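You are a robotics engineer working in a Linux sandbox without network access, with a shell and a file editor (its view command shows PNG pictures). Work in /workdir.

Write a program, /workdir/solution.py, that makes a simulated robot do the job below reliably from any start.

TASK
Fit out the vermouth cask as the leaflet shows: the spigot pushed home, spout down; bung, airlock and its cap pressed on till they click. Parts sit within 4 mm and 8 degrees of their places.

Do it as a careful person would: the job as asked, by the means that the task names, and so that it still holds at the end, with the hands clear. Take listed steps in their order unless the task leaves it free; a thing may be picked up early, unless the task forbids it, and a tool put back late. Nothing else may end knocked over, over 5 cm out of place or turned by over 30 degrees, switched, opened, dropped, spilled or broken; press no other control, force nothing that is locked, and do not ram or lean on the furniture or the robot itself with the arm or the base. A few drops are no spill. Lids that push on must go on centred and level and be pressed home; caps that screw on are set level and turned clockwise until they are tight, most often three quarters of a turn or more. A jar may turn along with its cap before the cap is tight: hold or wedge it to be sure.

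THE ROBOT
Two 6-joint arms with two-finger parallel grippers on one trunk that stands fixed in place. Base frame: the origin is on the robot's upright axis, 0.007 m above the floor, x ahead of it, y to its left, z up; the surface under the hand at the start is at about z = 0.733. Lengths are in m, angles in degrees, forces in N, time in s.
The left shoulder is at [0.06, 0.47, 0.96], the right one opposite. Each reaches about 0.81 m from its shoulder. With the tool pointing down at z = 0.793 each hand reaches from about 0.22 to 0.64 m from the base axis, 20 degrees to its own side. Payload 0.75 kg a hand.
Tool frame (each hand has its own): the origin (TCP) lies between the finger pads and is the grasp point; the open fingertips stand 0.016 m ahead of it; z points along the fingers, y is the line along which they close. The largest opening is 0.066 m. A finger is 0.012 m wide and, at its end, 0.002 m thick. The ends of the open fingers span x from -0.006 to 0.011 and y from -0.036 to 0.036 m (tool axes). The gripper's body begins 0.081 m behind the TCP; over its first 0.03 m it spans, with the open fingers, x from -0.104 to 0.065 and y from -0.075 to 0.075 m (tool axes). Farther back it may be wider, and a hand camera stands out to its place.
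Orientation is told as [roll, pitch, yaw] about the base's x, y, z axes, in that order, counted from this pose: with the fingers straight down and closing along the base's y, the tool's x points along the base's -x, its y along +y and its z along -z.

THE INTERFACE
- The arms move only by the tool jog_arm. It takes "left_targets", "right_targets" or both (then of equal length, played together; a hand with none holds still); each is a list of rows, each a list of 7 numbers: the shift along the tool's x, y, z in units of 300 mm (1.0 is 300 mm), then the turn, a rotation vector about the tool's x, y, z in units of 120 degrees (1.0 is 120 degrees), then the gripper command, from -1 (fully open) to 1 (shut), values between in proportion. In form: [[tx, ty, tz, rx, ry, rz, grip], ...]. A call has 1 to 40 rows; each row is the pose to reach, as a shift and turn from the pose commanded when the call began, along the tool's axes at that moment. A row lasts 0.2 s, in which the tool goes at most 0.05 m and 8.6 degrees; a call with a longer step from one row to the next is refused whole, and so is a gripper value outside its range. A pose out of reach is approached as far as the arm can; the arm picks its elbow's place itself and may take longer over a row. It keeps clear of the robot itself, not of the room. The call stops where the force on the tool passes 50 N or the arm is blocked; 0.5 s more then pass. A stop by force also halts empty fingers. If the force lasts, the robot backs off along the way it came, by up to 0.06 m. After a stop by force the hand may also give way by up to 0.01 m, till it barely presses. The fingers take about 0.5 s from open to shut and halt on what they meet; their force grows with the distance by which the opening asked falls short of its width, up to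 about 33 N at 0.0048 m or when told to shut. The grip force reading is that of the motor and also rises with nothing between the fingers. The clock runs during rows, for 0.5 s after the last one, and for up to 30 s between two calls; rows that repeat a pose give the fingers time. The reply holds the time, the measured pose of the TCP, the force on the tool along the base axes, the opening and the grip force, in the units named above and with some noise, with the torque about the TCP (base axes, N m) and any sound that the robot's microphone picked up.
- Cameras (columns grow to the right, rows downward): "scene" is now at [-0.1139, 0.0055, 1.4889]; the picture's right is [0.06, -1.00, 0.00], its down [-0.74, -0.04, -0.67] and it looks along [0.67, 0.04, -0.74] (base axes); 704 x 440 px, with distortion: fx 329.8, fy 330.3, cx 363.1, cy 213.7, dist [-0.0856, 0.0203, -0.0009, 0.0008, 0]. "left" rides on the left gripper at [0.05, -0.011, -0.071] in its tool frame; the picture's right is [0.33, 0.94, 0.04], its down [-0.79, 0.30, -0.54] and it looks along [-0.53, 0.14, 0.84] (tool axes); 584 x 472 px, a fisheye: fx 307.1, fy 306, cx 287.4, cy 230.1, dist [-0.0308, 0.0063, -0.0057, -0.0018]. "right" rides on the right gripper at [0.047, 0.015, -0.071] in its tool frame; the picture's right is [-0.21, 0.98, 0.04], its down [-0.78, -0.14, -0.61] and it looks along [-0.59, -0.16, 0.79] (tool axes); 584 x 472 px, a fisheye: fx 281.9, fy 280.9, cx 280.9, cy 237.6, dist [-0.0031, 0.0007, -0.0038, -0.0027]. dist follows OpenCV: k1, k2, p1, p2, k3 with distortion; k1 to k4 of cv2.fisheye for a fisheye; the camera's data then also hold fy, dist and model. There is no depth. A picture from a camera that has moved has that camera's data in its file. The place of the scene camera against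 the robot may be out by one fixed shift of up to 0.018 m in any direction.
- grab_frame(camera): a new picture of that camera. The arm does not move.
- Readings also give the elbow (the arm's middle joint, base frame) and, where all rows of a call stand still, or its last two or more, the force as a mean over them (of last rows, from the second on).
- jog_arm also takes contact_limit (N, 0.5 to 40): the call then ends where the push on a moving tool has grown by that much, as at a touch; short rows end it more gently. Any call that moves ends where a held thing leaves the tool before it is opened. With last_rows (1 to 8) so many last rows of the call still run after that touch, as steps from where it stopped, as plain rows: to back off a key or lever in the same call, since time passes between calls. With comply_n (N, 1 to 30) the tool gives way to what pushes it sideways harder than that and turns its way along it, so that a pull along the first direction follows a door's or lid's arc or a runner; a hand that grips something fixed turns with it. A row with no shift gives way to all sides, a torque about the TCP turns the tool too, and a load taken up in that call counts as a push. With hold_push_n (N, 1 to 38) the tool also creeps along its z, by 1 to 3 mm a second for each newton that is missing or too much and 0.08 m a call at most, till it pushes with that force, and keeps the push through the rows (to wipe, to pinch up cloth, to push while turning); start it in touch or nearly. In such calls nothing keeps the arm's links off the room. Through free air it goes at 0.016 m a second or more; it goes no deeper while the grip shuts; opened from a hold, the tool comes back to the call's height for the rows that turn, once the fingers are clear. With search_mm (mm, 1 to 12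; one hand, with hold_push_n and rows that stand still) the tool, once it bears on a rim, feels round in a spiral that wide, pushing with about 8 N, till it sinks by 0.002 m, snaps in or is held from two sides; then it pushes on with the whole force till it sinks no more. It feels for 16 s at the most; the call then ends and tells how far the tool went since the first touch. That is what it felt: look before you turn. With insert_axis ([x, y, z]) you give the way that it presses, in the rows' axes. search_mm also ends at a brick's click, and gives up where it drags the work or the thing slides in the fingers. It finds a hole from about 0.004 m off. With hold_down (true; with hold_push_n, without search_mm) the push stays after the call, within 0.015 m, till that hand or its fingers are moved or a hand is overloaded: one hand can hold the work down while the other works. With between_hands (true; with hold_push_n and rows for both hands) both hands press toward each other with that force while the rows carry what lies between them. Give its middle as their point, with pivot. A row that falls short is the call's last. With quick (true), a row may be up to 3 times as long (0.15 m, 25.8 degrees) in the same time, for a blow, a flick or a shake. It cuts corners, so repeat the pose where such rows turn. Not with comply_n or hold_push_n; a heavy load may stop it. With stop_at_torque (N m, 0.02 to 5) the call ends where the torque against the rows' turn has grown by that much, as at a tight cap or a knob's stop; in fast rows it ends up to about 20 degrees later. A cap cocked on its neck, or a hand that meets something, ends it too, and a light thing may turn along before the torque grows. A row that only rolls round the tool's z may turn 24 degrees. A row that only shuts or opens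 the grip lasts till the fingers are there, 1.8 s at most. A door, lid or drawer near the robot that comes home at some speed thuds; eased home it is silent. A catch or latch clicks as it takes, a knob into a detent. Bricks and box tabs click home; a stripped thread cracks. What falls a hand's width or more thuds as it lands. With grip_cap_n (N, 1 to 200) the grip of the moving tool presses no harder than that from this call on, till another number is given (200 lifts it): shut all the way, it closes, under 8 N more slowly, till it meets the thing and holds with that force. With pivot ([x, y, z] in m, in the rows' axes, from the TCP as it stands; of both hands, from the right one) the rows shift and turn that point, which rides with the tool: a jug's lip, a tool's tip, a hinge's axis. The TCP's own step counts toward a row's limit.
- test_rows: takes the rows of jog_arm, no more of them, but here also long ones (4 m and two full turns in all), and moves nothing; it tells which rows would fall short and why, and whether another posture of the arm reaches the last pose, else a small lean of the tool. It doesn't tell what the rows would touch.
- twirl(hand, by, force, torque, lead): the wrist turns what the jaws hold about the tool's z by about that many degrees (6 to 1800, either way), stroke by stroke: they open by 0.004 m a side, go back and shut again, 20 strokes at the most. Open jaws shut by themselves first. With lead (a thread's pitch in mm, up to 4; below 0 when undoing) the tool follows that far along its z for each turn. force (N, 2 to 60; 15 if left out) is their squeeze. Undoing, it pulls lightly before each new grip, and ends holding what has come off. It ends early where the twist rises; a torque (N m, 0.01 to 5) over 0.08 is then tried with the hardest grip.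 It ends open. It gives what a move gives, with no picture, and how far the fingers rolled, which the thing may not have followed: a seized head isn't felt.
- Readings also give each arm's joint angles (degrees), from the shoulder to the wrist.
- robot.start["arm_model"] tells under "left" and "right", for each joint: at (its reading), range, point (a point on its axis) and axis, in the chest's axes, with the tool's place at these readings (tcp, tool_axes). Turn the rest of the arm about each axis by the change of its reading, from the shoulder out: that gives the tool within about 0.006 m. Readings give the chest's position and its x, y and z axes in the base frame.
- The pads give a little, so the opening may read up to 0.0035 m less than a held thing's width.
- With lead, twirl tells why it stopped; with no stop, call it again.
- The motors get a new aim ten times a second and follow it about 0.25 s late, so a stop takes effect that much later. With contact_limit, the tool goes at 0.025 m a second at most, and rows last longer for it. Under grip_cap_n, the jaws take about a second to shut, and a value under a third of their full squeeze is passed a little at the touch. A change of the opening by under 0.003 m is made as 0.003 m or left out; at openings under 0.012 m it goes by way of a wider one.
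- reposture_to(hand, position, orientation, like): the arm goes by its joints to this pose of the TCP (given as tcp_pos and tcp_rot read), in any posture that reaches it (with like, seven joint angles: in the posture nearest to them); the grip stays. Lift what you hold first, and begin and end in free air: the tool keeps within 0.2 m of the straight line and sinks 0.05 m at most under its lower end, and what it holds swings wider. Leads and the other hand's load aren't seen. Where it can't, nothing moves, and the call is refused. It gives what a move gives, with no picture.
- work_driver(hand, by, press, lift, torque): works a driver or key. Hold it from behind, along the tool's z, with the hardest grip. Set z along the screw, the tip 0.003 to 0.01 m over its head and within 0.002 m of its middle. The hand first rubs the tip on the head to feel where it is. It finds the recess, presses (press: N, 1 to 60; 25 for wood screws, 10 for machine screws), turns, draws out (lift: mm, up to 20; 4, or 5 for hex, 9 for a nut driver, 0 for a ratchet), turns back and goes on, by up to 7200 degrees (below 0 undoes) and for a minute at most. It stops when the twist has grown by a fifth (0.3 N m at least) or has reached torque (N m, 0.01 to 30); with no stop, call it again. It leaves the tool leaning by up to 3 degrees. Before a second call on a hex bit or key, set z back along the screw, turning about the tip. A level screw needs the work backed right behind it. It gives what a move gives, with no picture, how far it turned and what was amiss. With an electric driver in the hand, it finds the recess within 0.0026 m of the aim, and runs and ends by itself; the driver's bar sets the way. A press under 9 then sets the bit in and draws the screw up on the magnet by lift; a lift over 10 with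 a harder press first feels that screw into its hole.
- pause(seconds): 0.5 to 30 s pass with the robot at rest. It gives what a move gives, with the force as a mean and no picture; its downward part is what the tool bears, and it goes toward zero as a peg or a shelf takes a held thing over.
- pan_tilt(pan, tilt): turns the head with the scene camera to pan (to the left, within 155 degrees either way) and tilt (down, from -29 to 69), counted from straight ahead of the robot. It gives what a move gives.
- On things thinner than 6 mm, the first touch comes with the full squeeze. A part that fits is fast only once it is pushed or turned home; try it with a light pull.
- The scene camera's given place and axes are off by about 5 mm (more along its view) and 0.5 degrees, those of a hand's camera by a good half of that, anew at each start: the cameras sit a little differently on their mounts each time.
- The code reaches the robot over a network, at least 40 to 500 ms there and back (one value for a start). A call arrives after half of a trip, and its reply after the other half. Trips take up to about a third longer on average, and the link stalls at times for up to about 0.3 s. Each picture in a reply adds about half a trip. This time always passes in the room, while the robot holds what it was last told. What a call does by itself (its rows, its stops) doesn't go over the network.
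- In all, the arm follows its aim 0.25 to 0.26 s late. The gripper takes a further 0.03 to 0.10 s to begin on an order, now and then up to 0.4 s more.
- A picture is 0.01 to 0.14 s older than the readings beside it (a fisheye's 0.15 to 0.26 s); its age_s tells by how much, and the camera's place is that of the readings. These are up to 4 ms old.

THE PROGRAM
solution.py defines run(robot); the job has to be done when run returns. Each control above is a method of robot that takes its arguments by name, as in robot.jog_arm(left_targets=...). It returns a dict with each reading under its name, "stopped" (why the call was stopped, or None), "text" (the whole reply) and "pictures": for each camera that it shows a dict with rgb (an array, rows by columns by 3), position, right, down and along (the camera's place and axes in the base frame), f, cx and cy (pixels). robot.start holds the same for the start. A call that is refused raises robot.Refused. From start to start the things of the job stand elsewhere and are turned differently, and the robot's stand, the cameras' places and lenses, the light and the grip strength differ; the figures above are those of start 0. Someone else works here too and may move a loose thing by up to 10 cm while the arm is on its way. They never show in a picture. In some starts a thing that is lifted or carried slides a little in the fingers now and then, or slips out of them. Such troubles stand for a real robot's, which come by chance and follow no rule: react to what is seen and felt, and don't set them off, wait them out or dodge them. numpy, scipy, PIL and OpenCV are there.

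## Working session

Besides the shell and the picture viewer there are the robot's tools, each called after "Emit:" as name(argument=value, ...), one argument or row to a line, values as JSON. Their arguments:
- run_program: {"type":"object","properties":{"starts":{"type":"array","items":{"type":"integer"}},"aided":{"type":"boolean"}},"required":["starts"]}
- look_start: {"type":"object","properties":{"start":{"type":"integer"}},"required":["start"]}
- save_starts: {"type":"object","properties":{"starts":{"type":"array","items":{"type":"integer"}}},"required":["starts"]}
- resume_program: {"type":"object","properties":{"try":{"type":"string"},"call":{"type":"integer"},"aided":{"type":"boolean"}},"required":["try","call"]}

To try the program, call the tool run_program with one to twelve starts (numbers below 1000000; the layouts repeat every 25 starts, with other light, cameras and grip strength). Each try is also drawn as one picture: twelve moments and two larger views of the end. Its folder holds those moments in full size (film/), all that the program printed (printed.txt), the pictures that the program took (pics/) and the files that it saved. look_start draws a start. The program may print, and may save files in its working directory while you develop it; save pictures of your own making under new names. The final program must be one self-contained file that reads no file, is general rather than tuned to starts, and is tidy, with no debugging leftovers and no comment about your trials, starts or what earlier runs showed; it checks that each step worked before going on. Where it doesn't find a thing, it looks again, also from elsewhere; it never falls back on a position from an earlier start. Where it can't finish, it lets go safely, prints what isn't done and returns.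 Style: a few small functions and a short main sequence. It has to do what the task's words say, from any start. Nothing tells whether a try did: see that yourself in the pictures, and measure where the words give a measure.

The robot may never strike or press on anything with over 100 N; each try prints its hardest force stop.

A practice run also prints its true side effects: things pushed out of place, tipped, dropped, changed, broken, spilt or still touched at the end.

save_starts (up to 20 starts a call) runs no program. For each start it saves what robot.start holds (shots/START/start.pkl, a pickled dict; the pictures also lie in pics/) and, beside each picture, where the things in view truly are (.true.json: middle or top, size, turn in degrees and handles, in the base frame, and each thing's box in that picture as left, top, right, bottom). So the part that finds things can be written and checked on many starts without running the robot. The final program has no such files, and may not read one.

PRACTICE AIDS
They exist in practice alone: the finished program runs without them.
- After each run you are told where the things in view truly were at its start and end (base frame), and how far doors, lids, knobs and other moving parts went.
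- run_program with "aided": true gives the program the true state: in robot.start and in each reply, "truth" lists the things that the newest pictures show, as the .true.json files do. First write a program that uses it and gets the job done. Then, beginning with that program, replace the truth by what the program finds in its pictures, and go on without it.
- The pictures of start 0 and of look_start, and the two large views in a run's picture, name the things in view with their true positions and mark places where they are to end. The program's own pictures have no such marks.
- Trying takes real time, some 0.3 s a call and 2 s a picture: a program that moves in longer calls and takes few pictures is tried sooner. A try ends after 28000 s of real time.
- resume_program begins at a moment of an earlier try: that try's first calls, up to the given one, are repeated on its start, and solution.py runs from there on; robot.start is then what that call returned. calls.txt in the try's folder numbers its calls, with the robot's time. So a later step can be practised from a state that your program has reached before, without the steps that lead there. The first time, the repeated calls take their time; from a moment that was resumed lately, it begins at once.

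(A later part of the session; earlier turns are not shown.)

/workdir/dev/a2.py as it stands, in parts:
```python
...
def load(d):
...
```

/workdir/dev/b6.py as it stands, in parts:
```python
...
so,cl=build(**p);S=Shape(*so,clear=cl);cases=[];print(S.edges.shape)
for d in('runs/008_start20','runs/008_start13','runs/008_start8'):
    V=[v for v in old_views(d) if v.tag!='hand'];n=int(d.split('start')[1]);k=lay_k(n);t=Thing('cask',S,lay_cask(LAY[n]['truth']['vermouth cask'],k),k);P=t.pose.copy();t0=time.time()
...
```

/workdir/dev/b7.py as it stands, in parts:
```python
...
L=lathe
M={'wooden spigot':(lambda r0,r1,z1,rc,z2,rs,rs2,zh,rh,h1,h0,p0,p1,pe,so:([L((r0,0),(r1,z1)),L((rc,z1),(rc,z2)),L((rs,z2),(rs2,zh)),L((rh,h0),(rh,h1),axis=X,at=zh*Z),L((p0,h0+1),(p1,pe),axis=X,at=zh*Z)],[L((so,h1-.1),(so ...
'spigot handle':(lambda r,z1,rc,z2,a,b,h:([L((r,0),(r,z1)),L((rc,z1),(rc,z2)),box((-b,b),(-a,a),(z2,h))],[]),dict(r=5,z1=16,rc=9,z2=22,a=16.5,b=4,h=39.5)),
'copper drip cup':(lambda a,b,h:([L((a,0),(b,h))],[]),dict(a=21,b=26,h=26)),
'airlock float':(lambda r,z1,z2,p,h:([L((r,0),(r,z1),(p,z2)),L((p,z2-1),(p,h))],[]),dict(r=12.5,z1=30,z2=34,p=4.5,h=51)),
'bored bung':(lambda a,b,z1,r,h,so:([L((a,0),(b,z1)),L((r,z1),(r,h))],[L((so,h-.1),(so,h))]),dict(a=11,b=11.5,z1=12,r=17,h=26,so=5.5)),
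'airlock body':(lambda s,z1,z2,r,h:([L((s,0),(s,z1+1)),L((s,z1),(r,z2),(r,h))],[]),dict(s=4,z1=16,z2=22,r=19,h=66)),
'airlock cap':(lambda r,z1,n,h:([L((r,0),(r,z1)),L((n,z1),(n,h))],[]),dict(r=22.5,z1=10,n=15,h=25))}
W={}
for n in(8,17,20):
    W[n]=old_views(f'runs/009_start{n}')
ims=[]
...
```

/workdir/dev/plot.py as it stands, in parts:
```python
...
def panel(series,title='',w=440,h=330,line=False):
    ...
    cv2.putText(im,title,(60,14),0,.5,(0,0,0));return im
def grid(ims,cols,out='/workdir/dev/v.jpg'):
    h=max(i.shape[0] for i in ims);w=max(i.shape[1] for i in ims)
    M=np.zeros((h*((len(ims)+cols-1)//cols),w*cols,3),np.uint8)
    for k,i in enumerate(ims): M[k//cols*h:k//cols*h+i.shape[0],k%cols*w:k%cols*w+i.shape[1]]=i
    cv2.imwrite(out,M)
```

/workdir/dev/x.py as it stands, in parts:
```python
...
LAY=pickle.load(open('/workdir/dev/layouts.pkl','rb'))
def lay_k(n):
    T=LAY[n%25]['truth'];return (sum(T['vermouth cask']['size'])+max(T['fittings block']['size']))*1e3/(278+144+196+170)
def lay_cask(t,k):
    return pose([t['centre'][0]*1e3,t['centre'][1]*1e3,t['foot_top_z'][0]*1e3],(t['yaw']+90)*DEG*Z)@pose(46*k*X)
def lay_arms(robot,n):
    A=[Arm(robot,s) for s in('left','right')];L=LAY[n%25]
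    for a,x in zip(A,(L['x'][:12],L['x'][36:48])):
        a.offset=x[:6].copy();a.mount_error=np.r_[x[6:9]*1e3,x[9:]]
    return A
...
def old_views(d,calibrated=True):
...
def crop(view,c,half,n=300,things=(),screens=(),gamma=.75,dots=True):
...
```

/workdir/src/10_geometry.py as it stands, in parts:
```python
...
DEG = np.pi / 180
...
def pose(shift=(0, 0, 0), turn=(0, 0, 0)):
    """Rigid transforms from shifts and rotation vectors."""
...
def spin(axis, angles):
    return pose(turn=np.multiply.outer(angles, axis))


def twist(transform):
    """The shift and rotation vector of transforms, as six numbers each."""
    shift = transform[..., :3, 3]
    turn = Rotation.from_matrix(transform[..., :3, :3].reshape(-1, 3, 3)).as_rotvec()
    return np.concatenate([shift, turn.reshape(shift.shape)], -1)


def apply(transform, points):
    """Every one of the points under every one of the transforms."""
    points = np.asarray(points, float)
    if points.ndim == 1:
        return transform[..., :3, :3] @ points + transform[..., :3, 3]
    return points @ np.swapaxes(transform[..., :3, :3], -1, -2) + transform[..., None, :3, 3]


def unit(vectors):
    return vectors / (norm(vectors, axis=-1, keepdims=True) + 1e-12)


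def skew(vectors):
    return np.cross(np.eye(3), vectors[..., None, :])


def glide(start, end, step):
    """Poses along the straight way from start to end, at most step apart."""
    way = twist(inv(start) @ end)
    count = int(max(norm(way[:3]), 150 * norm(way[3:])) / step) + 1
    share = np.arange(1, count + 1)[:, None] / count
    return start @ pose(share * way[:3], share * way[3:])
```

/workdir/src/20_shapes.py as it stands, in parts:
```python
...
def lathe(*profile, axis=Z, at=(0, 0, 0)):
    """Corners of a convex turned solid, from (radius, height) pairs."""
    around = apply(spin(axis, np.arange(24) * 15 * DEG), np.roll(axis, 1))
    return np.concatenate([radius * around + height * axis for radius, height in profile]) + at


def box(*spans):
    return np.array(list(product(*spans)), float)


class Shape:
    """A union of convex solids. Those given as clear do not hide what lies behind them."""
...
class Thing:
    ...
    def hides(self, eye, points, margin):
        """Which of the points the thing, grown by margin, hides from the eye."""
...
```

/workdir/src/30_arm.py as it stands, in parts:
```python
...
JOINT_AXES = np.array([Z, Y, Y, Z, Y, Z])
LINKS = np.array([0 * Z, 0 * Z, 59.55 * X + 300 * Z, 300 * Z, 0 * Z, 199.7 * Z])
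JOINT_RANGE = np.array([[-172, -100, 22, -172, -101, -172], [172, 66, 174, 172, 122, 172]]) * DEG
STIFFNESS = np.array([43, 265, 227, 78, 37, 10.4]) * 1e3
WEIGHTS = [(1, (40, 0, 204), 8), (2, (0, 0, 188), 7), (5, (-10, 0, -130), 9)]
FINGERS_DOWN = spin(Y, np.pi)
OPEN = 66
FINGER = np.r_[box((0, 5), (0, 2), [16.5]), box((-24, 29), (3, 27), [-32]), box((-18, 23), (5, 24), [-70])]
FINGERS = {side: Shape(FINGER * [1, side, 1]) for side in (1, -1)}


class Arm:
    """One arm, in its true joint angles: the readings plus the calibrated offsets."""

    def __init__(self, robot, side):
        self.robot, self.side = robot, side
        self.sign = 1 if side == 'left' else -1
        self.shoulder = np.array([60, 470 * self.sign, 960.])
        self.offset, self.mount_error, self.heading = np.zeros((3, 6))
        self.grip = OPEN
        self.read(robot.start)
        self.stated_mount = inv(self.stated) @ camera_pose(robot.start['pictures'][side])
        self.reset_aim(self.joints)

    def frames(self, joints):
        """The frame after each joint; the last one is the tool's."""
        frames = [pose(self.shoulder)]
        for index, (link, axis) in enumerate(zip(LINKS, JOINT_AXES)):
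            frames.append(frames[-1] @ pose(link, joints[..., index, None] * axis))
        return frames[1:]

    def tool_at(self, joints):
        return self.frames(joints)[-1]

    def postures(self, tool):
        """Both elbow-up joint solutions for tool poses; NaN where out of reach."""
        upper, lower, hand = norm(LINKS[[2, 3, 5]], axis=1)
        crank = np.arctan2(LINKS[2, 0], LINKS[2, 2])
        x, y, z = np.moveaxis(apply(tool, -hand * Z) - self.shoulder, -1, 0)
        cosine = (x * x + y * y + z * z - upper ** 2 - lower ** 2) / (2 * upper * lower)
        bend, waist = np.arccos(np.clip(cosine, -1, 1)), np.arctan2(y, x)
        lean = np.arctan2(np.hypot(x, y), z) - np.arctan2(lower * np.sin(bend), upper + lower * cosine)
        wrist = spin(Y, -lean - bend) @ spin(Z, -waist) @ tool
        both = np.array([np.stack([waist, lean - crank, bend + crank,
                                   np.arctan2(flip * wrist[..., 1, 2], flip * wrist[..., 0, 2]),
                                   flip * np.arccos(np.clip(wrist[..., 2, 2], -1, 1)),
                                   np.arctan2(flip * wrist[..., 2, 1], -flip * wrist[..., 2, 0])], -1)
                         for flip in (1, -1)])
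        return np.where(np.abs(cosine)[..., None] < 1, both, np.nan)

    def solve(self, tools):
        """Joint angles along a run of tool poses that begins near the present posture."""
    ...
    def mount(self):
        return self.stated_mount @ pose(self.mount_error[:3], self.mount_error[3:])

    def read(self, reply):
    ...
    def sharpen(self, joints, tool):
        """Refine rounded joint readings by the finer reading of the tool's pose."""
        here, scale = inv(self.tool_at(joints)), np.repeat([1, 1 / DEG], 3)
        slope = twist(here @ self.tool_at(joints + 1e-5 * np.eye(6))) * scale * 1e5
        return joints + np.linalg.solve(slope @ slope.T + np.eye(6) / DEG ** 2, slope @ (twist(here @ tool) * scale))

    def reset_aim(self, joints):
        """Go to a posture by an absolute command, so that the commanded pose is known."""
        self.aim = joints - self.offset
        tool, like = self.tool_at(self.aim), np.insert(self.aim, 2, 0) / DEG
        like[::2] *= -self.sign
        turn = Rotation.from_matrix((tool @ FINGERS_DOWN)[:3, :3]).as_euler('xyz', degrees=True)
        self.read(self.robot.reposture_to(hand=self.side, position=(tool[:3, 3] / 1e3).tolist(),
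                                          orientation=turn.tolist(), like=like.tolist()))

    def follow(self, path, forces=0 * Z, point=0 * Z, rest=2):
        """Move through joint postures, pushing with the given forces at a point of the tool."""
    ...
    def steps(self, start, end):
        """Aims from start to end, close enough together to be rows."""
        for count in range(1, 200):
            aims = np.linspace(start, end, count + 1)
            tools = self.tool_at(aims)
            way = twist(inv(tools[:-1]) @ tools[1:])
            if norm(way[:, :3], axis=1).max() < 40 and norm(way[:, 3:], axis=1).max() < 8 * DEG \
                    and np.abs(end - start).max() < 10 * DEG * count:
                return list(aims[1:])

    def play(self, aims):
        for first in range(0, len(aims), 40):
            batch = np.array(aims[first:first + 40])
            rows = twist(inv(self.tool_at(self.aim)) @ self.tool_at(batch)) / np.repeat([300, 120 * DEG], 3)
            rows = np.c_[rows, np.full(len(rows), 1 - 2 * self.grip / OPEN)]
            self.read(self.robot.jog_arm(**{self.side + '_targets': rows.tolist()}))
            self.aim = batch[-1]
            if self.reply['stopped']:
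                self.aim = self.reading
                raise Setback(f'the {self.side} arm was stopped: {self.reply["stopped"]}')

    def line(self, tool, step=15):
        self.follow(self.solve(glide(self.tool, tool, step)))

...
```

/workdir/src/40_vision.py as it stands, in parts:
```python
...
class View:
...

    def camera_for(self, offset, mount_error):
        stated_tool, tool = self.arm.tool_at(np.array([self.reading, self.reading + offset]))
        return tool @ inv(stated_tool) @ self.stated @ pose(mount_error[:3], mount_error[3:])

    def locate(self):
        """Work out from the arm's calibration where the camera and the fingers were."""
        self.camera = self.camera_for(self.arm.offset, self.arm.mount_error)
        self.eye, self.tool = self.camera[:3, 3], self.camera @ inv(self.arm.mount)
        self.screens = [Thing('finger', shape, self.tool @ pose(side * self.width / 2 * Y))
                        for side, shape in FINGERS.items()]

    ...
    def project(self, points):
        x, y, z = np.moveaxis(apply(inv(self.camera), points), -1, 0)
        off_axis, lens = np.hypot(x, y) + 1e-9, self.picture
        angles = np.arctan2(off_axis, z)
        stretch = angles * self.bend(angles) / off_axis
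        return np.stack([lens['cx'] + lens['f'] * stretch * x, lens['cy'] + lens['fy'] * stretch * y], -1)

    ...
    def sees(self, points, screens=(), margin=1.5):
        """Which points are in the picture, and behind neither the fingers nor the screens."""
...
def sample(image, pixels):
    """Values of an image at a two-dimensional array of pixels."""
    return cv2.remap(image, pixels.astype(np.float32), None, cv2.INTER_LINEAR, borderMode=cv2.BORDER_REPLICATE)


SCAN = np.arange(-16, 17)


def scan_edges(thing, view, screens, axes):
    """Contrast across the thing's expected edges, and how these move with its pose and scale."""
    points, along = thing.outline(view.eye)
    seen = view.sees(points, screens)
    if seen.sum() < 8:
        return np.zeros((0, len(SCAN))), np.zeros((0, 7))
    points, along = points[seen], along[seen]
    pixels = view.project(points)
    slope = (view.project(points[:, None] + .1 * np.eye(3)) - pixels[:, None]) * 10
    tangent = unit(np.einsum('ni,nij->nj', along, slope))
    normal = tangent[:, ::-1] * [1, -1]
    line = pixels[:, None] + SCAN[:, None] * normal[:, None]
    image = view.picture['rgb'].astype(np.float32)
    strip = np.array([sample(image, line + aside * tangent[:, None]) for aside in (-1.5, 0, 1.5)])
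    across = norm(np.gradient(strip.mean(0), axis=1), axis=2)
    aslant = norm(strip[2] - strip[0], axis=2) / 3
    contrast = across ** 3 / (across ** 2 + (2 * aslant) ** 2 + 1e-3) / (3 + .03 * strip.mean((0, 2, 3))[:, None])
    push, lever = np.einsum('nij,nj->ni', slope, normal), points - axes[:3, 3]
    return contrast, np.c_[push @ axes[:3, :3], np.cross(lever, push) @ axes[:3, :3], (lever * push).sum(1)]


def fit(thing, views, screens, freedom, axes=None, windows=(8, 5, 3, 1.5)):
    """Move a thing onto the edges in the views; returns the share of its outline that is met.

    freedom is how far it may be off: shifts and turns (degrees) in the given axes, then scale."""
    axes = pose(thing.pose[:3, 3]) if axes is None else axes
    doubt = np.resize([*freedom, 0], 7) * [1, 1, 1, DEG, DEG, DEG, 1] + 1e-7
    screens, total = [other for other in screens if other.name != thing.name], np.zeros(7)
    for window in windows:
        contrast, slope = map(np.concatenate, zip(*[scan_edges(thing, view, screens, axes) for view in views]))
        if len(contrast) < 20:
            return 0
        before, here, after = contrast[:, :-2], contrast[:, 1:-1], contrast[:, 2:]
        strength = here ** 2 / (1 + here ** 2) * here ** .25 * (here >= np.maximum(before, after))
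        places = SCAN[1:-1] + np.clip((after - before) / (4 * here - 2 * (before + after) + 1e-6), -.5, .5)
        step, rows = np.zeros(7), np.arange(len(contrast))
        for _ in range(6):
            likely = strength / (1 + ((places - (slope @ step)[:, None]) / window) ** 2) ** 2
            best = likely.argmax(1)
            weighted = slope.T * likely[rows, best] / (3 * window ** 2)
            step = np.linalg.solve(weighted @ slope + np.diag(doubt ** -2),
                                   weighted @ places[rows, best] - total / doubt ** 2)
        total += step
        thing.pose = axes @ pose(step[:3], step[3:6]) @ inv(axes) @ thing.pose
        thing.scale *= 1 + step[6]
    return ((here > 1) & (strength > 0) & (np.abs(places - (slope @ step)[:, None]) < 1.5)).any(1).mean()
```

```bash
cd /workdir; cat >> src/20_shapes.py <<'E'
def staves(*profile):
    return lathe(*profile, axis=X, at=110.7 * Z)


def disc(radius, height, **place):
    return lathe((radius, height - .1), (radius, height), **place)


HOOPS = [(71.4, 34.9), (70, 48.1), (65.4, 75.9), (61.7, 92.8)]
CASK = Shape(staves((71.4, -34.9), (72.1, 0), (71.4, 34.9)),
             *[staves(*np.multiply(HOOPS[k:k + 2], (1, end))) for k in range(3) for end in (1, -1)],
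             *[box((54.2 * end, 69.6 * end), (-55, 55), (10, 62)) for end in (1, -1)],
             box((-184.8, 84.6), (-59.7, 59.7), (.5, 10)), lathe((19.1, 175), (19.1, 195)),
             clear=[disc(13.8, 195.1), disc(25, 15.8, at=-150 * X), disc(29, 15.5, at=-150 * X)])
BLOCK = Shape(box((-85, 85), (-40, 40), (0, 22)))
REST = Shape(box((-60, 60), (-25, 25), (0, 8)), box((-26, -18), (-20, 20), (8, 40)), box((18, 26), (-20, 20), (8, 40)))
CUP = Shape(lathe((21.4, 0), (26, 26)))
SPIGOT = Shape(lathe((8.3, 0), (9.3, 25.4)), lathe((12.4, 25.4), (12.4, 33.4)), lathe((9.5, 33.4), (9.5, 80)),
               lathe((13.5, -10.6), (13.5, 14.2), axis=X, at=83.4 * Z), lathe((6.5, -10), (5, -29.6), axis=X, at=83.4 * Z),
               clear=[disc(6.8, 14.3, axis=X, at=83.4 * Z)])
HANDLE = Shape(lathe((5.1, 0), (5.1, 17.3)), lathe((8.8, 17.3), (8.8, 23)), box((-3.6, 3.6), (-16.2, 16.2), (23, 39)))
BUNG = Shape(lathe((11, 0), (12.2, 12)), lathe((17, 12), (17, 26)), clear=[disc(6, 26.1)])
AIRLOCK = Shape(lathe((3.8, 0), (3.8, 16.5)), lathe((3.8, 15.5), (19, 23.5), (19, 66)))
FLOAT = Shape(lathe((12.5, 0), (12.5, 31.5), (4.4, 36.5)), lathe((4.4, 35.5), (4.4, 51.2)))
CAP = Shape(lathe((22.4, 0), (22.4, 10)), lathe((15.8, 10), (15.8, 25.4)))


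E
python3 - <<'E'
s=open('/workdir/src/30_arm.py').read()
s=s.replace("""        self.offset, self.mount_error, self.heading = np.zeros((3, 6))
        self.grip = OPEN
""","""        self.errors, self.heading, self.grip = np.zeros((3, 6)), np.zeros(6), OPEN
""")
s=s.replace("""        return self.stated_mount @ pose(self.mount_error[:3], self.mount_error[3:])
""","""        return self.stated_mount @ nudge(self.errors[2])

    @property
    def base(self):
        return pose(self.shoulder) @ nudge(self.errors[0])

    @property
    def offset(self):
        return self.errors[1]
""")
s=s.replace('''    def frames(self, joints):
        """The frame after each joint; the last one is the tool's."""
        frames = [pose(self.shoulder)]
        for index, (link, axis) in enumerate(zip(LINKS, JOINT_AXES)):
            frames.append(frames[-1] @ pose(link, joints[..., index, None] * axis))
        return frames[1:]

    def tool_at(self, joints):
        return self.frames(joints)[-1]
''','''    def tool_at(self, joints):
        return chain(self.base, joints)[-1]

    def stated_at(self, readings):
        return chain(pose(self.shoulder), readings)[-1]
''')
s=s.replace('''class Arm:''','''def chain(base, joints):
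    """The frame after each joint; the last one is the tool's."""
    frames = [base]
    for index, (link, axis) in enumerate(zip(LINKS, JOINT_AXES)):
        frames.append(frames[-1] @ pose(link, joints[..., index, None] * axis))
    return frames[1:]


class Arm:''')
s=s.replace("        x, y, z = np.moveaxis(apply(tool, -hand * Z) - self.shoulder, -1, 0)","        tool = inv(self.base) @ tool\n        x, y, z = np.moveaxis(apply(tool, -hand * Z), -1, 0)")
s=s.replace("self.frames(joints)","chain(self.base, joints)")
s=s.replace("inv(self.tool_at(joints)), np","inv(self.stated_at(joints)), np").replace("self.tool_at(joints + 1e-5","self.stated_at(joints + 1e-5").replace("self.tool_at(self.aim)","self.stated_at(self.aim)").replace("self.tool_at(aims)","self.stated_at(aims)").replace("self.tool_at(batch)","self.stated_at(batch)")
open('/workdir/src/30_arm.py','w').write(s)
s=open('/workdir/src/10_geometry.py').read()
s=s.replace('''def twist(''','''def nudge(six):
    return pose(six[..., :3], six[..., 3:])


def twist(''').replace("""    share = np.arange(1, count + 1)[:, None] / count
    return start @ pose(share * way[:3], share * way[3:])""","""    return start @ nudge(np.linspace(0, way, count + 1)[1:])""")
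open('/workdir/src/10_geometry.py','w').write(s)
s=open('/workdir/src/40_vision.py').read()
a=s.index("    def camera_for");b=s.index("    def locate")
s=s[:a]+'''    def camera_for(self, errors):
        """Where the camera was, given errors of the arm's base, its joints and the camera's mount."""
        base, joints, mount = np.moveaxis(errors, -2, 0)
        tool = chain(pose(self.arm.shoulder) @ nudge(base), self.reading + joints)[-1]
        return tool @ inv(self.arm.stated_at(self.reading)) @ self.stated @ nudge(mount)

'''+s[b:].replace("self.camera_for(self.arm.offset, self.arm.mount_error)","self.camera_for(self.arm.errors)")
a=s.index("def fit(")
s=s[:a]+'''def pick_edges(contrast, expected, window):
    """Place (in pixels) and weight of the likeliest edge on each scan line."""
    before, here, after = contrast[:, :-2], contrast[:, 1:-1], contrast[:, 2:]
    places = SCAN[1:-1] + np.clip((after - before) / (4 * here - 2 * (before + after) + 1e-6), -.5, .5)
    likely = here ** 2 / (1 + here ** 2) * (here >= np.maximum(before, after))
    likely = likely / (1 + ((places.T - expected).T / window) ** 2) ** 2
    best = np.arange(len(here)), (likely * here ** .25).argmax(1)
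    return places[best], likely[best]


def fit(thing, views, screens, freedom, axes=None, windows=(8, 5, 3, 2)):
    """Move a thing onto the edges in the views; returns the share of its outline that is met.

    freedom is how far it may be off: shifts and turns (degrees) in the given axes, then scale."""
    axes = pose(thing.pose[:3, 3]) if axes is None else axes
    doubt = np.resize([*freedom, 0], 7) * [1, 1, 1, DEG, DEG, DEG, 1] + 1e-7
    screens, total = [other for other in screens if other.name != thing.name], np.zeros(7)
    for window in windows:
        contrast, slope = map(np.concatenate, zip(*[scan_edges(thing, view, screens, axes) for view in views]))
        if len(contrast) < 20:
            return 0
        step = np.zeros(7)
        for _ in range(4):
            places, weights = pick_edges(contrast, slope @ step, window)
            weighted = slope.T * weights / (3 * window ** 2)
            step = np.linalg.solve(weighted @ slope + np.diag(doubt ** -2), weighted @ places - total / doubt ** 2)
        total += step
        thing.pose = axes @ nudge(step[:6]) @ inv(axes) @ thing.pose
        thing.scale *= 1 + step[6]
    return weights.mean()


'''
open('/workdir/src/40_vision.py','w').write(s)
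s=open('/workdir/dev/x.py').read()
s=s.replace("a.offset=x[:6].copy();a.mount_error=np.r_[x[6:9]*1e3,x[9:]]","a.errors=np.array([np.zeros(6),x[:6],np.r_[x[6:9]*1e3,x[9:]]])")
open('/workdir/dev/x.py','w').write(s)
E
cat > src/45_calibration.py <<'E'
# ------------------------------------------------------------------------- calibration

ARM_DOUBT = np.repeat([3, .2 * DEG, .5 * DEG, 3 * DEG, 3, .4 * DEG], 3)


def landmarks(view):
    """Pixels, camera rays and descriptors of the picture's distinctive spots."""
    grey = cv2.cvtColor(view.picture['rgb'], cv2.COLOR_RGB2GRAY)
    spots, marks = cv2.SIFT_create(1500, contrastThreshold=.02).detectAndCompute(grey, None)
    pixels = np.array([spot.pt for spot in spots]) - .25
    return pixels, view.rays(pixels), np.sqrt(marks / marks.sum(1, keepdims=True))


def pair_up(views, spots, tolerance):
    """Indices of the spots that two views have in common."""
    alike = spots[0][2] @ spots[1][2].T
    second, best = np.partition(alike, -2, axis=1)[:, -2:].T
    partner = alike.argmax(1)
    ours, theirs = spots[0][1], spots[1][1][partner]
    plane = unit(np.cross(views[1].eye - views[0].eye, ours @ views[0].camera[:3, :3].T))
    good = np.flatnonzero((best >= alike.max(0)[partner]) & (1 - best < np.minimum(.1, .6 * (1 - second)))
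                          & (np.abs((plane @ views[1].camera[:3, :3] * theirs).sum(1)) < tolerance)
                          & (norm(spots[0][0] - spots[1][0][partner], axis=1) > 12))
    if len(good) >= 10:
        flat = [rays[good, :2] / rays[good, 2:] for rays in (ours, theirs)]
        good = good[np.flatnonzero(cv2.findEssentialMat(*flat, np.eye(3), cv2.RANSAC, .99, .004)[1])]
    return np.c_[good, partner[good]] if len(good) >= 10 else np.zeros((0, 2), int)


def track(views, tolerance):
    """Sightings of the spots that several views share: view number, spot number and ray."""
    spots = [landmarks(view) for view in views]
    starts = np.cumsum([0] + [len(found[0]) for found in spots])
    links = np.concatenate([pair_up((views[a], views[b]), (spots[a], spots[b]), tolerance) + starts[[a, b]]
                            for a, b in combinations(range(len(views)), 2)])
    graph = sparse.coo_matrix((np.ones(len(links)), links.T), shape=(starts[-1],) * 2)
    labels = sparse.csgraph.connected_components(graph, directed=False)[1]
    kept = np.bincount(labels)[labels] >= 3
    return (np.repeat(np.arange(len(views)), np.diff(starts))[kept], np.unique(labels[kept], return_inverse=True)[1],
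            np.concatenate([found[1] for found in spots])[kept])


def blocks(matrices, columns):
    return sparse.bsr_matrix((matrices, columns, np.arange(len(columns) + 1))).tocsr()


def sighting_equations(views, sightings, slopes, window):
    """Normal equations, in the arms' errors, for making the rays to each spot meet."""
    seer, spot, rays = sightings
    cameras = np.array([view.camera for view in views])[seer]
    eyes, rays = cameras[:, :3, 3], np.einsum('nij,nj->ni', cameras[:, :3, :3], rays)
    across = np.eye(3) - rays[:, :, None] * rays[:, None]
    weights, ranges = np.ones(len(rays)), np.full(len(rays), 1500.)
    for _ in range(4):
        pull = (across + 1e-6 * np.eye(3)) * ((weights / ranges) ** 2)[:, None, None]
        firmness, moment = np.zeros((spot.max() + 1, 3, 3)), np.zeros((spot.max() + 1, 3, 1))
        np.add.at(firmness, spot, pull)
        np.add.at(moment, spot, pull @ (eyes + rays * ranges[:, None])[..., None])
        ways = np.linalg.solve(firmness, moment)[spot, :, 0] - eyes
        ranges = norm(ways, axis=1)
        misses = norm(unit(ways) - rays, axis=1)
        used, weights = weights, 1 / (1 + (misses / window) ** 2) / .0015
    lean = (np.eye(3) - unit(ways)[:, :, None] * unit(ways)[:, None]) * (used / ranges)[:, None, None]
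    by_camera = np.concatenate([-lean, lean @ skew(eyes) + skew(rays) * used[:, None, None]], 2)
    by_error = (by_camera @ slopes[seer]).reshape(3 * len(rays), -1)
    by_error = np.c_[by_error, ((rays - unit(ways)) * used[:, None]).ravel()]
    firmness = np.tile(1e-9 * np.eye(3), (spot.max() + 1, 1, 1))
    np.add.at(firmness, spot, lean @ lean)
    shared = blocks(lean, spot).T @ by_error
    return by_error.T @ by_error - shared.T @ (blocks(inv(firmness), np.arange(len(firmness))) @ shared)


def calibrate(arms, views, windows, cask=None):
    """Find the arms' errors from spots in the room and, if it is known, from the cask's edges."""
    sightings, count = track(views, 2 * windows[0]), len(ARM_DOUBT)
    for window in windows:
        slopes = np.zeros((len(views), 6, 2 * count + 7))
        for view, slope in zip(views, slopes):
            varied = view.camera_for(view.arm.errors + 1e-6 * np.eye(count).reshape(count, -1, 6))
            slope[:, arms.index(view.arm) * count + np.arange(count)] = twist(varied @ inv(view.camera)).T * 1e6
        system = sighting_equations(views, sightings, slopes, window)
        for view, slope in zip(views if cask else (), slopes):
            contrast, by_cask = scan_edges(cask, view, (), np.eye(4))
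            places, weights = pick_edges(contrast, 0, 600 * window)
            rows = np.c_[-by_cask[:, :6] @ slope[:, :-7], by_cask, places]
            system += rows.T * weights @ rows * EDGE_WEIGHT
        errors = np.r_[arms[0].errors.ravel(), arms[1].errors.ravel(), np.zeros(7)]
        trust = np.r_[ARM_DOUBT, ARM_DOUBT, 50, 50, 50, 1e-7, 1e-7, .1, .1] ** -2
        step = np.linalg.solve(system[:-1, :-1] + np.diag(trust), system[:-1, -1] - trust * errors)
        for arm, change in zip(arms, step[:-7].reshape(2, -1, 6)):
            arm.errors += change
        for view in views:
            view.locate()
        if cask:
            cask.pose, cask.scale = nudge(step[-7:-1]) @ cask.pose, cask.scale * (1 + step[-1])

EDGE_WEIGHT = .5
E
sed -i 's/(lever \* push).sum(1)\]/((points - thing.pose[:3, 3]) * push).sum(1)]/' src/40_vision.py
cat > dev/b9.py <<'E'
import x
from x import *
SH={'wooden spigot':SPIGOT,'copper drip cup':CUP,'airlock float':FLOAT,'bored bung':BUNG,'airlock cap':CAP}
def held_out(V,k):
    out=[]
    for name in list(SH)[1:]:
        W=[v for v in V if v.tag==name and name in v.truth]
        if not W: continue
        c=np.array(W[-1].truth[name]['centre'])*1e3;W=[v for v in W if norm(np.array(v.truth[name]['centre'])*1e3-c)<2]
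        t=Thing('b',SH[name],pose(c-SH[name].middle*k),k);fit(t,W,[],(9,9,9,0,0,0),windows=(12,12,8,8,5,3));E=[]
        for v in W:
            u=Thing('b',t.shape,t.pose,k);fit(u,[v],[],(5,5,.5,0,0,0),pose(t.middle-v.eye)@v.camera);E.append(norm(u.middle-t.middle))
        out.append('%.1f'%np.sqrt(np.mean(np.square(E)))+str(t.middle-c))
    return ' '.join(out)
for n in(8,17,20):
    V=old_views(f'runs/009_start{n}',False);arms=[V[0].arm,V[8].arm];k=lay_k(n);print(n,k)
    for base,ew in((0,0),(1,0),(0,.5),(1,.5),(2,.5)):
        x.ARM_DOUBT[:6]=np.repeat([3*(base>0),.3*DEG*(base>1)],3)+1e-7;x.EDGE_WEIGHT=ew
        for a in arms:a.errors*=0
        for v in V:v.locate()
        t0=time.time();calibrate(arms,V[:16],np.geomspace(.08,.004,12))
        c=Thing('cask',CASK,lay_cask(LAY[n]['truth']['vermouth cask'],k),1);fit(c,V[:16],[],(10,10,10,0,0,5,.05))
        calibrate(arms,V[:16],np.geomspace(.006,.003,6),c)
        for v in V:v.locate()
        print(base,ew,'%.1fs %.4f'%(time.time()-t0,c.scale),arms[0].errors[0,:3],held_out(V,k))
E
python3 dev/b9.py
```

```text
8 1.0723350253807107
0 0 2.9s 1.0720 [-0. -0. -0.] 0.3[0.5 1.5 1.8] 0.4[2.1 2.1 3.1] 0.4[1.6 2.1 1.4] 0.6[1.7 2.5 0. ]
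1 0 3.0s 1.0714 [-1.  -0.  -1.6] 0.3[-0.3  2.2  0.4] 0.4[2.1 2.7 1.8] 0.4[1.8 3.  1.8] 0.5[1.9 3.  0.8]
0 0.5 3.1s 1.0724 [-0.  0. -0.] 0.3[0.  0.9 1.4] 0.4[0.8 1.3 2.1] 0.4[1.7 1.8 0.1] 0.4[ 1.5  1.6 -1. ]
1 0.5 3.0s 1.0721 [-1.3  0.4 -1.8] 0.2[-0.9  2.  -0. ] 0.3[0.6 2.5 0.9] 0.3[1.7 2.7 0.5] 0.3[ 1.7  2.2 -0.1]
2 0.5 3.1s 1.0729 [-0.9  0.2  0.5] 0.2[-1.   2.4  1.3] 0.3[1.  2.7 1.8] 0.6[2.3 3.4 0. ] 0.4[ 2.1  2.7 -0.8]
17 1.0761421319796955
0 0 3.2s 1.0713 [-0. -0. -0.] 0.5[ 0.7 -0.4  0.8] 0.8[-1.4  0.4  1.9] 0.9[-1.2  1.5  1. ] 0.9[-0.8  0.4  2.2]
1 0 3.1s 1.0719 [-0.5 -0.3 -1.1] 0.8[ 1.3 -1.2 -0.5] 0.6[-1.3  0.7  2.1] 0.8[-1.2  1.6  1.1] 0.8[-0.7  0.8  1.7]
0 0.5 3.3s 1.0728 [-0.  0. -0.] 0.9[ 0.6 -1.7 -0.8] 0.3[-3.3 -1.5 -0.3] 0.5[-2.6 -0.9 -1.3] 0.3[-1.1 -1.6 -1.9]
1 0.5 3.2s 1.0731 [-0.8  0.6  0.1] 1.0[ 0.1 -1.  -0.8] 0.2[-2.4 -0.6  0.1] 0.4[-2.2 -0.1 -0.9] 0.3[-1.3 -0.6 -1. ]
2 0.5 3.2s 1.0734 [-0.6  1.1  1.5] 1.0[-0.3 -0.7  0.1] 0.3[-2.9 -0.3 -0.9] 0.5[-2.6  0.1 -1.5] 0.3[-1.7 -0.  -1.4]
20 1.049492385786802
0 0 3.2s 1.0500 [0. 0. 0.] 0.5[-7.9  0.1 -2.6] 0.6[ 2.1 -0.  -3.7] 0.4[-7.1  0.8 -2.6] 0.2[-8.9  1.8 -4.3]
1 0 3.1s 1.0493 [2.3 0.2 2.7] 0.3[-8.4 -1.1 -2.9] 1.3[ 1.8 -1.5 -3.3] 1.4[ 4.  -2.5 -3. ] 0.3[-8.3 -0.7 -2.2]
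0 0.5 3.2s 1.0503 [0. 0. 0.] 0.6[-9.2 -1.  -2.9] 0.9[ 1.2 -1.5 -4.2] 1.5[ 0.4 -6.5  0.8] 0.2[-8.6  1.5 -3.9]
1 0.5 3.3s 1.0505 [2.4 0.7 1.6] 0.4[-9.5 -1.6 -2.4] 0.7[ 0.7 -1.8 -2.9] 1.5[ 2.9  0.8 -2.6] 0.2[-7.7 -0.6 -2.5]
2 0.5 3.2s 1.0491 [1.9 0.4 1.1] 0.3[-8.  -1.2 -0.8] 0.2[-7.1 -0.4 -0.1] 0.4[-7.3 -0.4 -0.9] 0.2[-6.9 -0.2 -0.1]
```

```bash
cd /workdir
python3 - <<'E'
s=open('/workdir/src/45_calibration.py').read()
s=s.replace("[3, .2 * DEG,","[3, .3 * DEG,").replace("rows * EDGE_WEIGHT","rows / 2").replace("EDGE_WEIGHT = .5\n","\n")
open('/workdir/src/45_calibration.py','w').write(s)
s=open('/workdir/src/40_vision.py').read()
s=s.replace("def scan_edges(thing, view, screens, axes):","def scan_edges(thing, view, screens, axes, grain=0):")
s=s.replace("""    tangent = unit(np.einsum('ni,nij->nj', along, slope))
""","""    stride = max(1, grain * view.picture['f'] / norm(points - view.eye, axis=1).mean())
    tangent = stride * unit(np.einsum('ni,nij->nj', along, slope))
""").replace("image = view.picture['rgb'].astype(np.float32)","image = cv2.GaussianBlur(view.picture['rgb'], (0, 0), .5 * stride - .4).astype(np.float32)")
s=s.replace("slope, normal), points","slope, normal) / stride ** 2, points")
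s=s.replace("windows=(8, 5, 3, 2)):","passes=ROUGH + FINE):").replace("    for window in windows:\n        contrast, slope = map(np.concatenate, zip(*[scan_edges(thing, view, screens, axes) for view in views]))","    for grain, window in passes:\n        contrast, slope = map(np.concatenate, zip(*[scan_edges(thing, view, screens, axes, grain) for view in views]))")
s=s.replace("SCAN = np.arange(-16, 17)\n","SCAN = np.arange(-16, 17)\nROUGH, FINE = [(1.2, 8), (.9, 5)], [(.5, 3), (0, 2)]\n")
open('/workdir/src/40_vision.py','w').write(s)
E
cat > dev/c1.py <<'E'
from x import *
V=old_views('runs/008_start20');R=V[8].arm;ims=[]
print(R.mount[:3,3])
for v in [V[i] for i in(27,29,31,32)]:
    T=R.tool_at(v.other+R.offset);d=apply(inv(T),v.eye);ax=int(abs(d[0])>abs(d[1]));a,b=np.mgrid[-260:30:.5,-120:120:.5]
    im=sample(v.picture['rgb'],v.project(T[:3,3]+a[...,None]*T[:3,2]+b[...,None]*T[:3,ax]))[...,::-1];im=(255*(im/255.)**.5).astype(np.uint8).copy()
    for g in range(-260,130,20):
        im[::4,(g+120)*2%480]=(255,255,0);im[(g+260)*2%560,::4]=(255,255,0);cv2.putText(im,str(g),((g+120)*2-10,12),0,.35,(0,255,0));cv2.putText(im,str(g),(0,(g+260)*2),0,.35,(0,255,0))
    print(d);ims.append(im)
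for n,i in((0,0),(3,8),(5,9),(9,2)):
    v=old_views(LAY[n]['dir'])[i];im=(255*(v.picture['rgb'][...,::-1]/255.)**.6).astype(np.uint8).copy();px=np.mgrid[:472,:584][::-1].reshape(2,-1).T
    m=v.sees(apply(v.camera,v.rays(px)*300)).reshape(472,584).astype(np.uint8);im[m!=cv2.erode(m,None)]=(0,255,0);ims.append(cv2.resize(im,(480,388),interpolation=cv2.INTER_AREA))
grid(ims,4);im=cv2.imread('dev/v.jpg')[:970];cv2.imwrite('dev/v.jpg',cv2.resize(im,None,fx=.8,fy=.8,interpolation=cv2.INTER_AREA))
M=np.array([m[:3,3] for L in LAY.values() for m in L['M'].values()])*1e3;print(M.min(0),M.max(0))
E
python3 dev/c1.py
```

```text
[ 57.5   9.2 -73.1]
[ -14.9  280.5 -151.2]
[-277.   -12.8 -146.9]
[ 274.3   15.8 -149. ]
[ 274.4   14.  -149.4]
[ 44.9 -19.7 -75.2] [ 58.3  20.  -67.9]
```

View /workdir/dev/v.jpg

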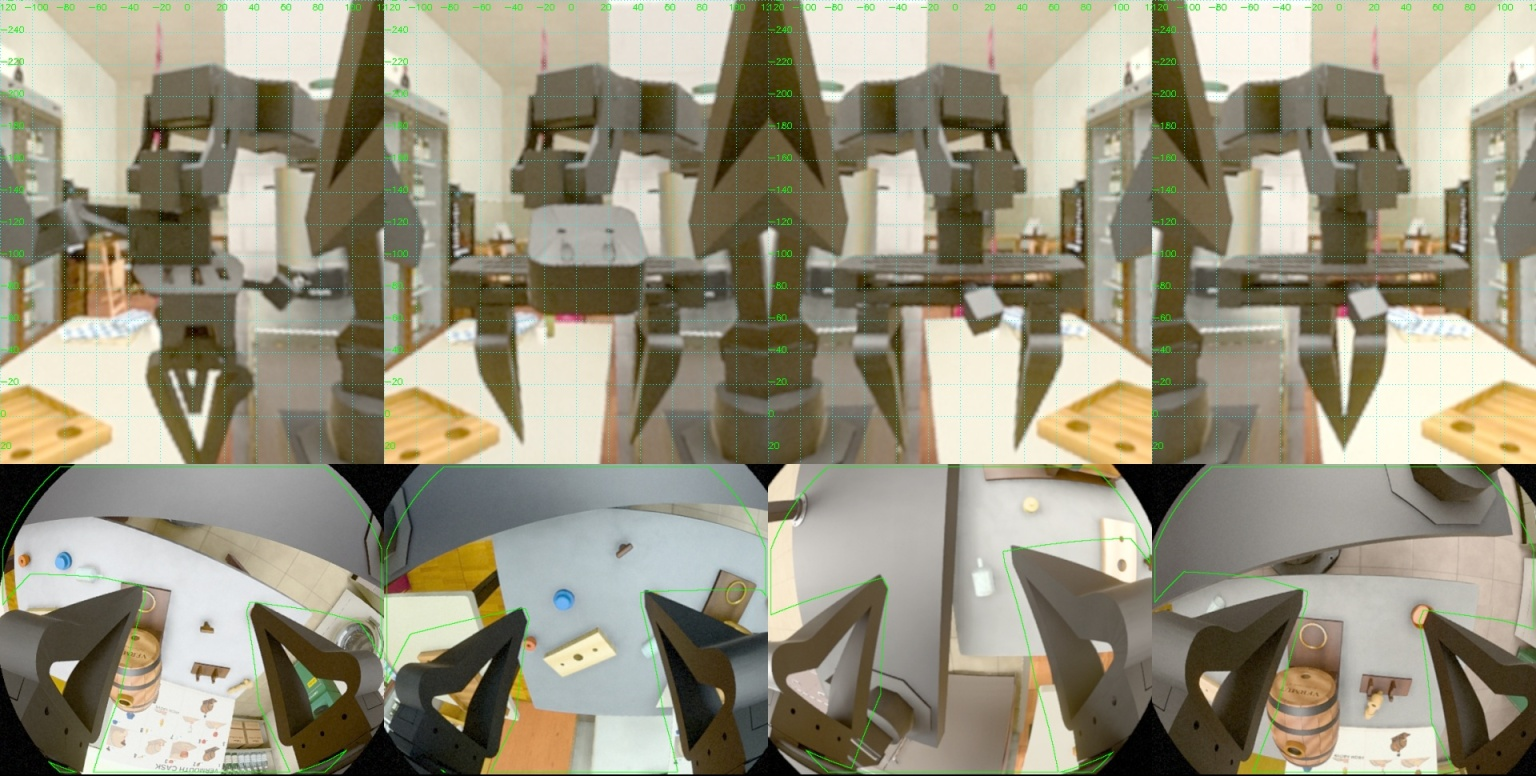

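```bash
cd /workdir; cat > dev/c2.py <<'E'
from x import *
from scipy.optimize import minimize
D=[]
px=np.mgrid[100:440:5,20:570:5][::-1].reshape(2,-1).T;px=px[norm(px-[292,236],axis=1)<280]
for n in(1,3,4,5,9,12,18,19):
    V=old_views(LAY[n]['dir'])
    for W in(V[:8],V[8:16]):
        m=np.sort([v.picture['rgb'].min(2)[px[:,1],px[:,0]] for v in W],0);v=W[0];dark=(m[-2]<62)&(m[0]<45);clear=m[-3]>100
        k=dark|clear;D.append((v,apply(v.camera,v.rays(px[k])*300),dark[k]))
def build(p): return np.r_[box(p[0:2],(0,2),[16.5]),box(p[2:4],[p[4]],[p[5]]),box(p[6:8],[p[8]],[p[9]]),box(p[10:12],p[12:14],[-70])]
p0=np.array([0,5,-20,24,3,-32,-20,25,27,-34,-18,23,5,24.])
def cost(p):
    F=build(p);c=0
    for s in(1,-1):
        S=Shape.__new__(Shape);C=F*[1,s,1];S.opaque=[(C.mean(0),80,ConvexHull(C).equations)];FINGERS[s]=S
    for v,P,dark in D:
        h=sum(Thing('f',FINGERS[s],t.pose).hides(v.eye,P,0) for s,t in zip((1,-1),v.screens))>0;c+=4*(dark&~h).sum()+(h&~dark).sum()
    return c+3*((p-p0)**2).sum()
print(cost(p0));r=minimize(cost,p0,method='Powell',options=dict(maxfev=1200,xtol=.1));print(r.fun,r.x)
E
time python3 dev/c2.py
```

```text
8058.0
5810.276021518673 [ -2.    7.7 -19.6  22.3   4.2 -31.6 -20.   20.1  27.4 -37.5 -23.1  29.2   5.   26.4]
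real	0m19.965s
user	0m20.095s
sys	0m0.064s
```

```bash
cd /workdir; python3 - <<'E'
s=open('/workdir/src/30_arm.py').read()
a=s.index("FINGER = ");b=s.index("FINGERS = ")
s=s[:a]+"""FINGER = np.r_[box((-2, 7.5), (0, 2), [16.5]), box((-20, 22.5), [4], [-32]), box((-20, 21), [27.5], [-37]),
               box((-23, 29), (5, 26.5), [-70])]
"""+s[b:]
s=s.replace("78, 37, 10.4","78, 50, 10.4")
open('/workdir/src/30_arm.py','w').write(s)
E
cat > solution.py <<'E'
import sys;sys.path.insert(0,'/workdir/dev')
from x import *
def run(robot):
    R=Arm(robot,'right');rng=np.random.default_rng(0);out=[];t0=time.time()
    R.follow([R.postures(pose([330,-230,1000])@FINGERS_DOWN)[0]])
    while len(out)<260 and time.time()-t0<400:
        T=pose([rng.uniform(190,300),rng.uniform(-380,0),rng.uniform(750,775) if rng.random()<.7 else rng.uniform(775,850)],[rng.uniform(-50,50)*DEG,rng.uniform(-25,45)*DEG,0])@spin(Z,rng.uniform(-np.pi,np.pi))@FINGERS_DOWN
        q=R.postures(T)[0];q1=R.postures(pose([100,0,100])@T)[0]
        if not((q>JOINT_RANGE[0])&(q<JOINT_RANGE[1])&(q1>JOINT_RANGE[0])&(q1<JOINT_RANGE[1])).all() or q[4]<15*DEG or abs(q-q1).max()>1:continue
        aims=np.r_[np.linspace(R.aim,q1,9)[1:],np.linspace(q1,q,15)[1:]]
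        rows=twist(inv(R.stated_at(R.aim))@R.stated_at(aims))/np.repeat([300,120*DEG],3)
        r=robot.test_rows(right_targets=np.c_[rows,np.full(len(rows),-.5)].tolist());out.append((aims,r))
        if len(out)<5: print(T[:3,3],r)
    pickle.dump(out,open('t.pkl','wb'));print(len(out),time.time()-t0)
    # wrist singularity crossings
    for q in([30,0,100,40,-50,30],[50,5,110,-60,40,-100],[30,0,100,100,-30,100],[40,0,100,0,70,0],[40,0,100,90,3,-90],[40,0,100,-50,-60,20]):
        R.follow([np.array(q)*DEG]);print(q,R.joints/DEG,R.reply['t'])
E
```

```text
(no output)
```

Emit:
run_program(
  starts=[113],
  aided=true,
)

```text
start 113: the program ran to its end; ended at 54 s after 269 calls; force stops 0; side effects: none; picture: runs/013_start113/film.png
truly, at the start (base frame, m): vermouth cask middle [0.426, 0.184, 0.838], turned -95.0 degrees; wooden spigot middle [0.492, 0.355, 0.75], turned 78.0 degrees; spigot handle middle [0.559, -0.174, 0.757], turned 12.0 degrees; copper drip cup middle [0.25, 0.43, 0.75], turned -131.0 degrees; airlock float middle [0.614, 0.116, 0.763], turned -139.0 degrees; bored bung middle [0.441, 0.012, 0.75], turned -49.0 degrees; airlock body middle [0.452, -0.067, 0.756], turned 125.0 degrees; airlock cap middle [0.33, 0.02, 0.75], turned 37.0 degrees; fittings block middle [0.559, -0.051, 0.748], turned -78.0 degrees; tap rest middle [0.444, 0.432, 0.758], turned -85.0 degrees; leaflet middle [0.675, 0.387, 0.862], turned -77.0 degrees
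truly, at the end (base frame, m): vermouth cask middle [0.426, 0.184, 0.838], turned -95.0 degrees; wooden spigot middle [0.492, 0.355, 0.75], turned 78.0 degrees; spigot handle middle [0.559, -0.174, 0.757], turned 12.0 degrees; copper drip cup middle [0.25, 0.43, 0.75], turned -131.0 degrees; airlock float middle [0.614, 0.116, 0.763], turned -139.0 degrees; bored bung middle [0.441, 0.012, 0.75], turned -49.0 degrees; airlock body middle [0.452, -0.067, 0.756], turned 125.0 degrees; airlock cap middle [0.33, 0.02, 0.75], turned 37.0 degrees; tap rest middle [0.444, 0.432, 0.758], turned -85.0 degrees; leaflet middle [0.675, 0.387, 0.862], turned -77.0 degrees; fittings block middle [0.559, -0.051, 0.748], turned -78.0 degrees
tilt': 0, 'foot_top_z': [0.736, 0.779]}, {'name': 'fittings block', 'centre': [0.559, -0.051, 0.748], 'size': [0.176, 0.083, 0.023], 'yaw': -78.0, 'tilt': 0, 'foot_top_z': [0.736, 0.759]}, {'name': 'leaflet', 'centre': [0.675, 0.387, 0.862], 'size': [0.398, 0.182, 0.251], 'yaw': -77.0, 'tilt': 0, 'foot_top_z': [0.736, 0.988]}], 'pictures': {}}
[ 224.1 -195.4  845.1] {'stopped': None, 'text': 'every row is in reach', 'every row is in reach': '', 'truth': [{'name': 'vermouth cask', 'centre': [0.426, 0.184, 0.838], 'size': [0.149, 0.289, 0.203], 'yaw': -95.0, 'tilt': 0, 'foot_top_z': [0.736, 0.94]}, {'name': 'wooden spigot', 'centre': [0.492, 0.355, 0.75], 'size': [0.028, 0.101, 0.046], 'yaw': 78.0, 'tilt': 90, 'foot_top_z': [0.735, 0.765]}, {'name': 'spigot handle', 'centre': [0.559, -0.174, 0.757], 'size': [0.035, 0.019, 0.042], 'yaw': 12.0, 'tilt': 0, 'foot_top_z': [0.736, 0.778]}, {'name': 'copper drip cup', 'centre': [0.25, 0.43, 0.75], 'size': [0.054, 0.054, 0.027], 'yaw': -131.0, 'tilt': 0, 'foot_top_z': [0.736, 0.764]}, {'name': 'airlock float',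 'centre': [0.614, 0.116, 0.763], 'size': [0.026, 0.026, 0.053], 'yaw': -139.0, 'tilt': 0, 'foot_top_z': [0.736, 0.789]}, {'name': 'bored bung', 'centre': [0.441, 0.012, 0.75], 'size': [0.035, 0.035, 0.027], 'yaw': -49.0, 'tilt': 0, 'foot_top_z': [0.736, 0.763]}, {'name': 'airlock body', 'centre': [0.452, -0.067, 0.756], 'size': [0.039, 0.039, 0.069], 'yaw': 125.0, 'tilt': 90, 'foot_top_z': [0.736, 0.776]}, {'name': 'airlock cap', 'centre': [0.33, 0.02, 0.75], 'size': [0.047, 0.047, 0.027], 'yaw': 37.0, 'tilt': 0, 'foot_top_z': [0.736, 0.763]}, {'name': 'tap rest', 'centre': [0.444, 0.432, 0.758], 'size': [0.125, 0.052, 0.043], 'yaw': -85.0, 'tilt': 0, 'foot_top_z': [0.736, 0.779]}, {'name': 'fittings block', 'centre': [0.559, -0.051, 0.748], 'size': [0.176, 0.083, 0.023], 'yaw': -78.0, 'tilt': 0, 'foot_top_z': [0.736, 0.759]}, {'name': 'leaflet', 'centre': [0.675, 0.387, 0.862], 'size': [0.398, 0.182, 0.251], 'yaw': -77.0, 'tilt': 0, 'foot_top_z': [0.736, 0.988]}], 'pictures': {}}
260 28.73490571975708
[30, 0, 100, 40, -50, 30] [ 30.1  -0.3 100.2  40.3 -49.7  29.8] 19.9
[50, 5, 110, -60, 40, -100] [  50.     5.3  109.5  -59.6   40.2 -100.3] 27.4
[30, 0, 100, 100, -30, 100] [ 30.    0.2 100.3  99.3 -29.8 100.7] 38.6
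[40, 0, 100, 0, 70, 0] [39.7  0.  99.7  0.3 70.  -0.4] 45.4
[40, 0, 100, 90, 3, -90] [ 40.   -0.1  99.9  85.8   3.2 -85.8] 49.5
[40, 0, 100, -50, -60, 20] [ 40.2  -0.1 100.1 -49.8 -60.1  19.6] 54.1
```

```bash
cd /workdir; cat > dev/c3.py <<'E'
from x import *
import re,collections
O=pickle.load(open('runs/013_start113/t.pkl','rb'))
print(collections.Counter(re.sub(r'[-\d.]+','#',r['text'])[:230] for a,r in O).most_common(4))
Q=np.array([a[-1] for a,r in O]);ok=np.array([r['text']=='every row is in reach' for a,r in O]);T=chain(pose([60,-470,960]),Q)[-1]
def d(P): return np.hypot(np.maximum(P[...,0]-170,0),np.maximum(P[...,2]-833,0))+np.minimum(np.maximum(P[...,0]-170,P[...,2]-833),0)
G={'rail':[(x,y,-85) for x in(-10,10) for y in(-58,0,58)],'br':[(-80,0,-112)],'cam':[(55,0,-75)],'body':[(0,0,-130),(0,0,-200)],'fin':[(0,y,-40) for y in(-45,45)]}
F={k:d(apply(T,v)).min(1) for k,v in G.items()}
grid([panel([(F['rail'][m],F[k][m]) for m in(ok,~ok)],'rail vs '+k,400,330) for k in list(G)[1:]],4)
E
python3 dev/c3.py
```

```text
[('every row is in reach', 162), ("right hand would fall short: row #, # (row #: the arm would meet the robot's body; short by # m and # degrees; no clear posture reaches the last pose from here; it does with the tool turned by [#, #, #] degrees about the base axes", 11), ("right hand would fall short: row #, #, # (row #: the arm would meet the robot's body; short by # m and # degrees; no clear posture reaches the last pose from here; it does with the tool turned by [#, #, #] degrees about the base a", 10), ('right hand would fall short: row #, #, #, #, #, #, #, #, #, #, #, #, #, #, # (row #: joint # at its end (# is at the shoulder); short by # m and # degrees; another posture of the arm reaches the last pose)', 9)]
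```

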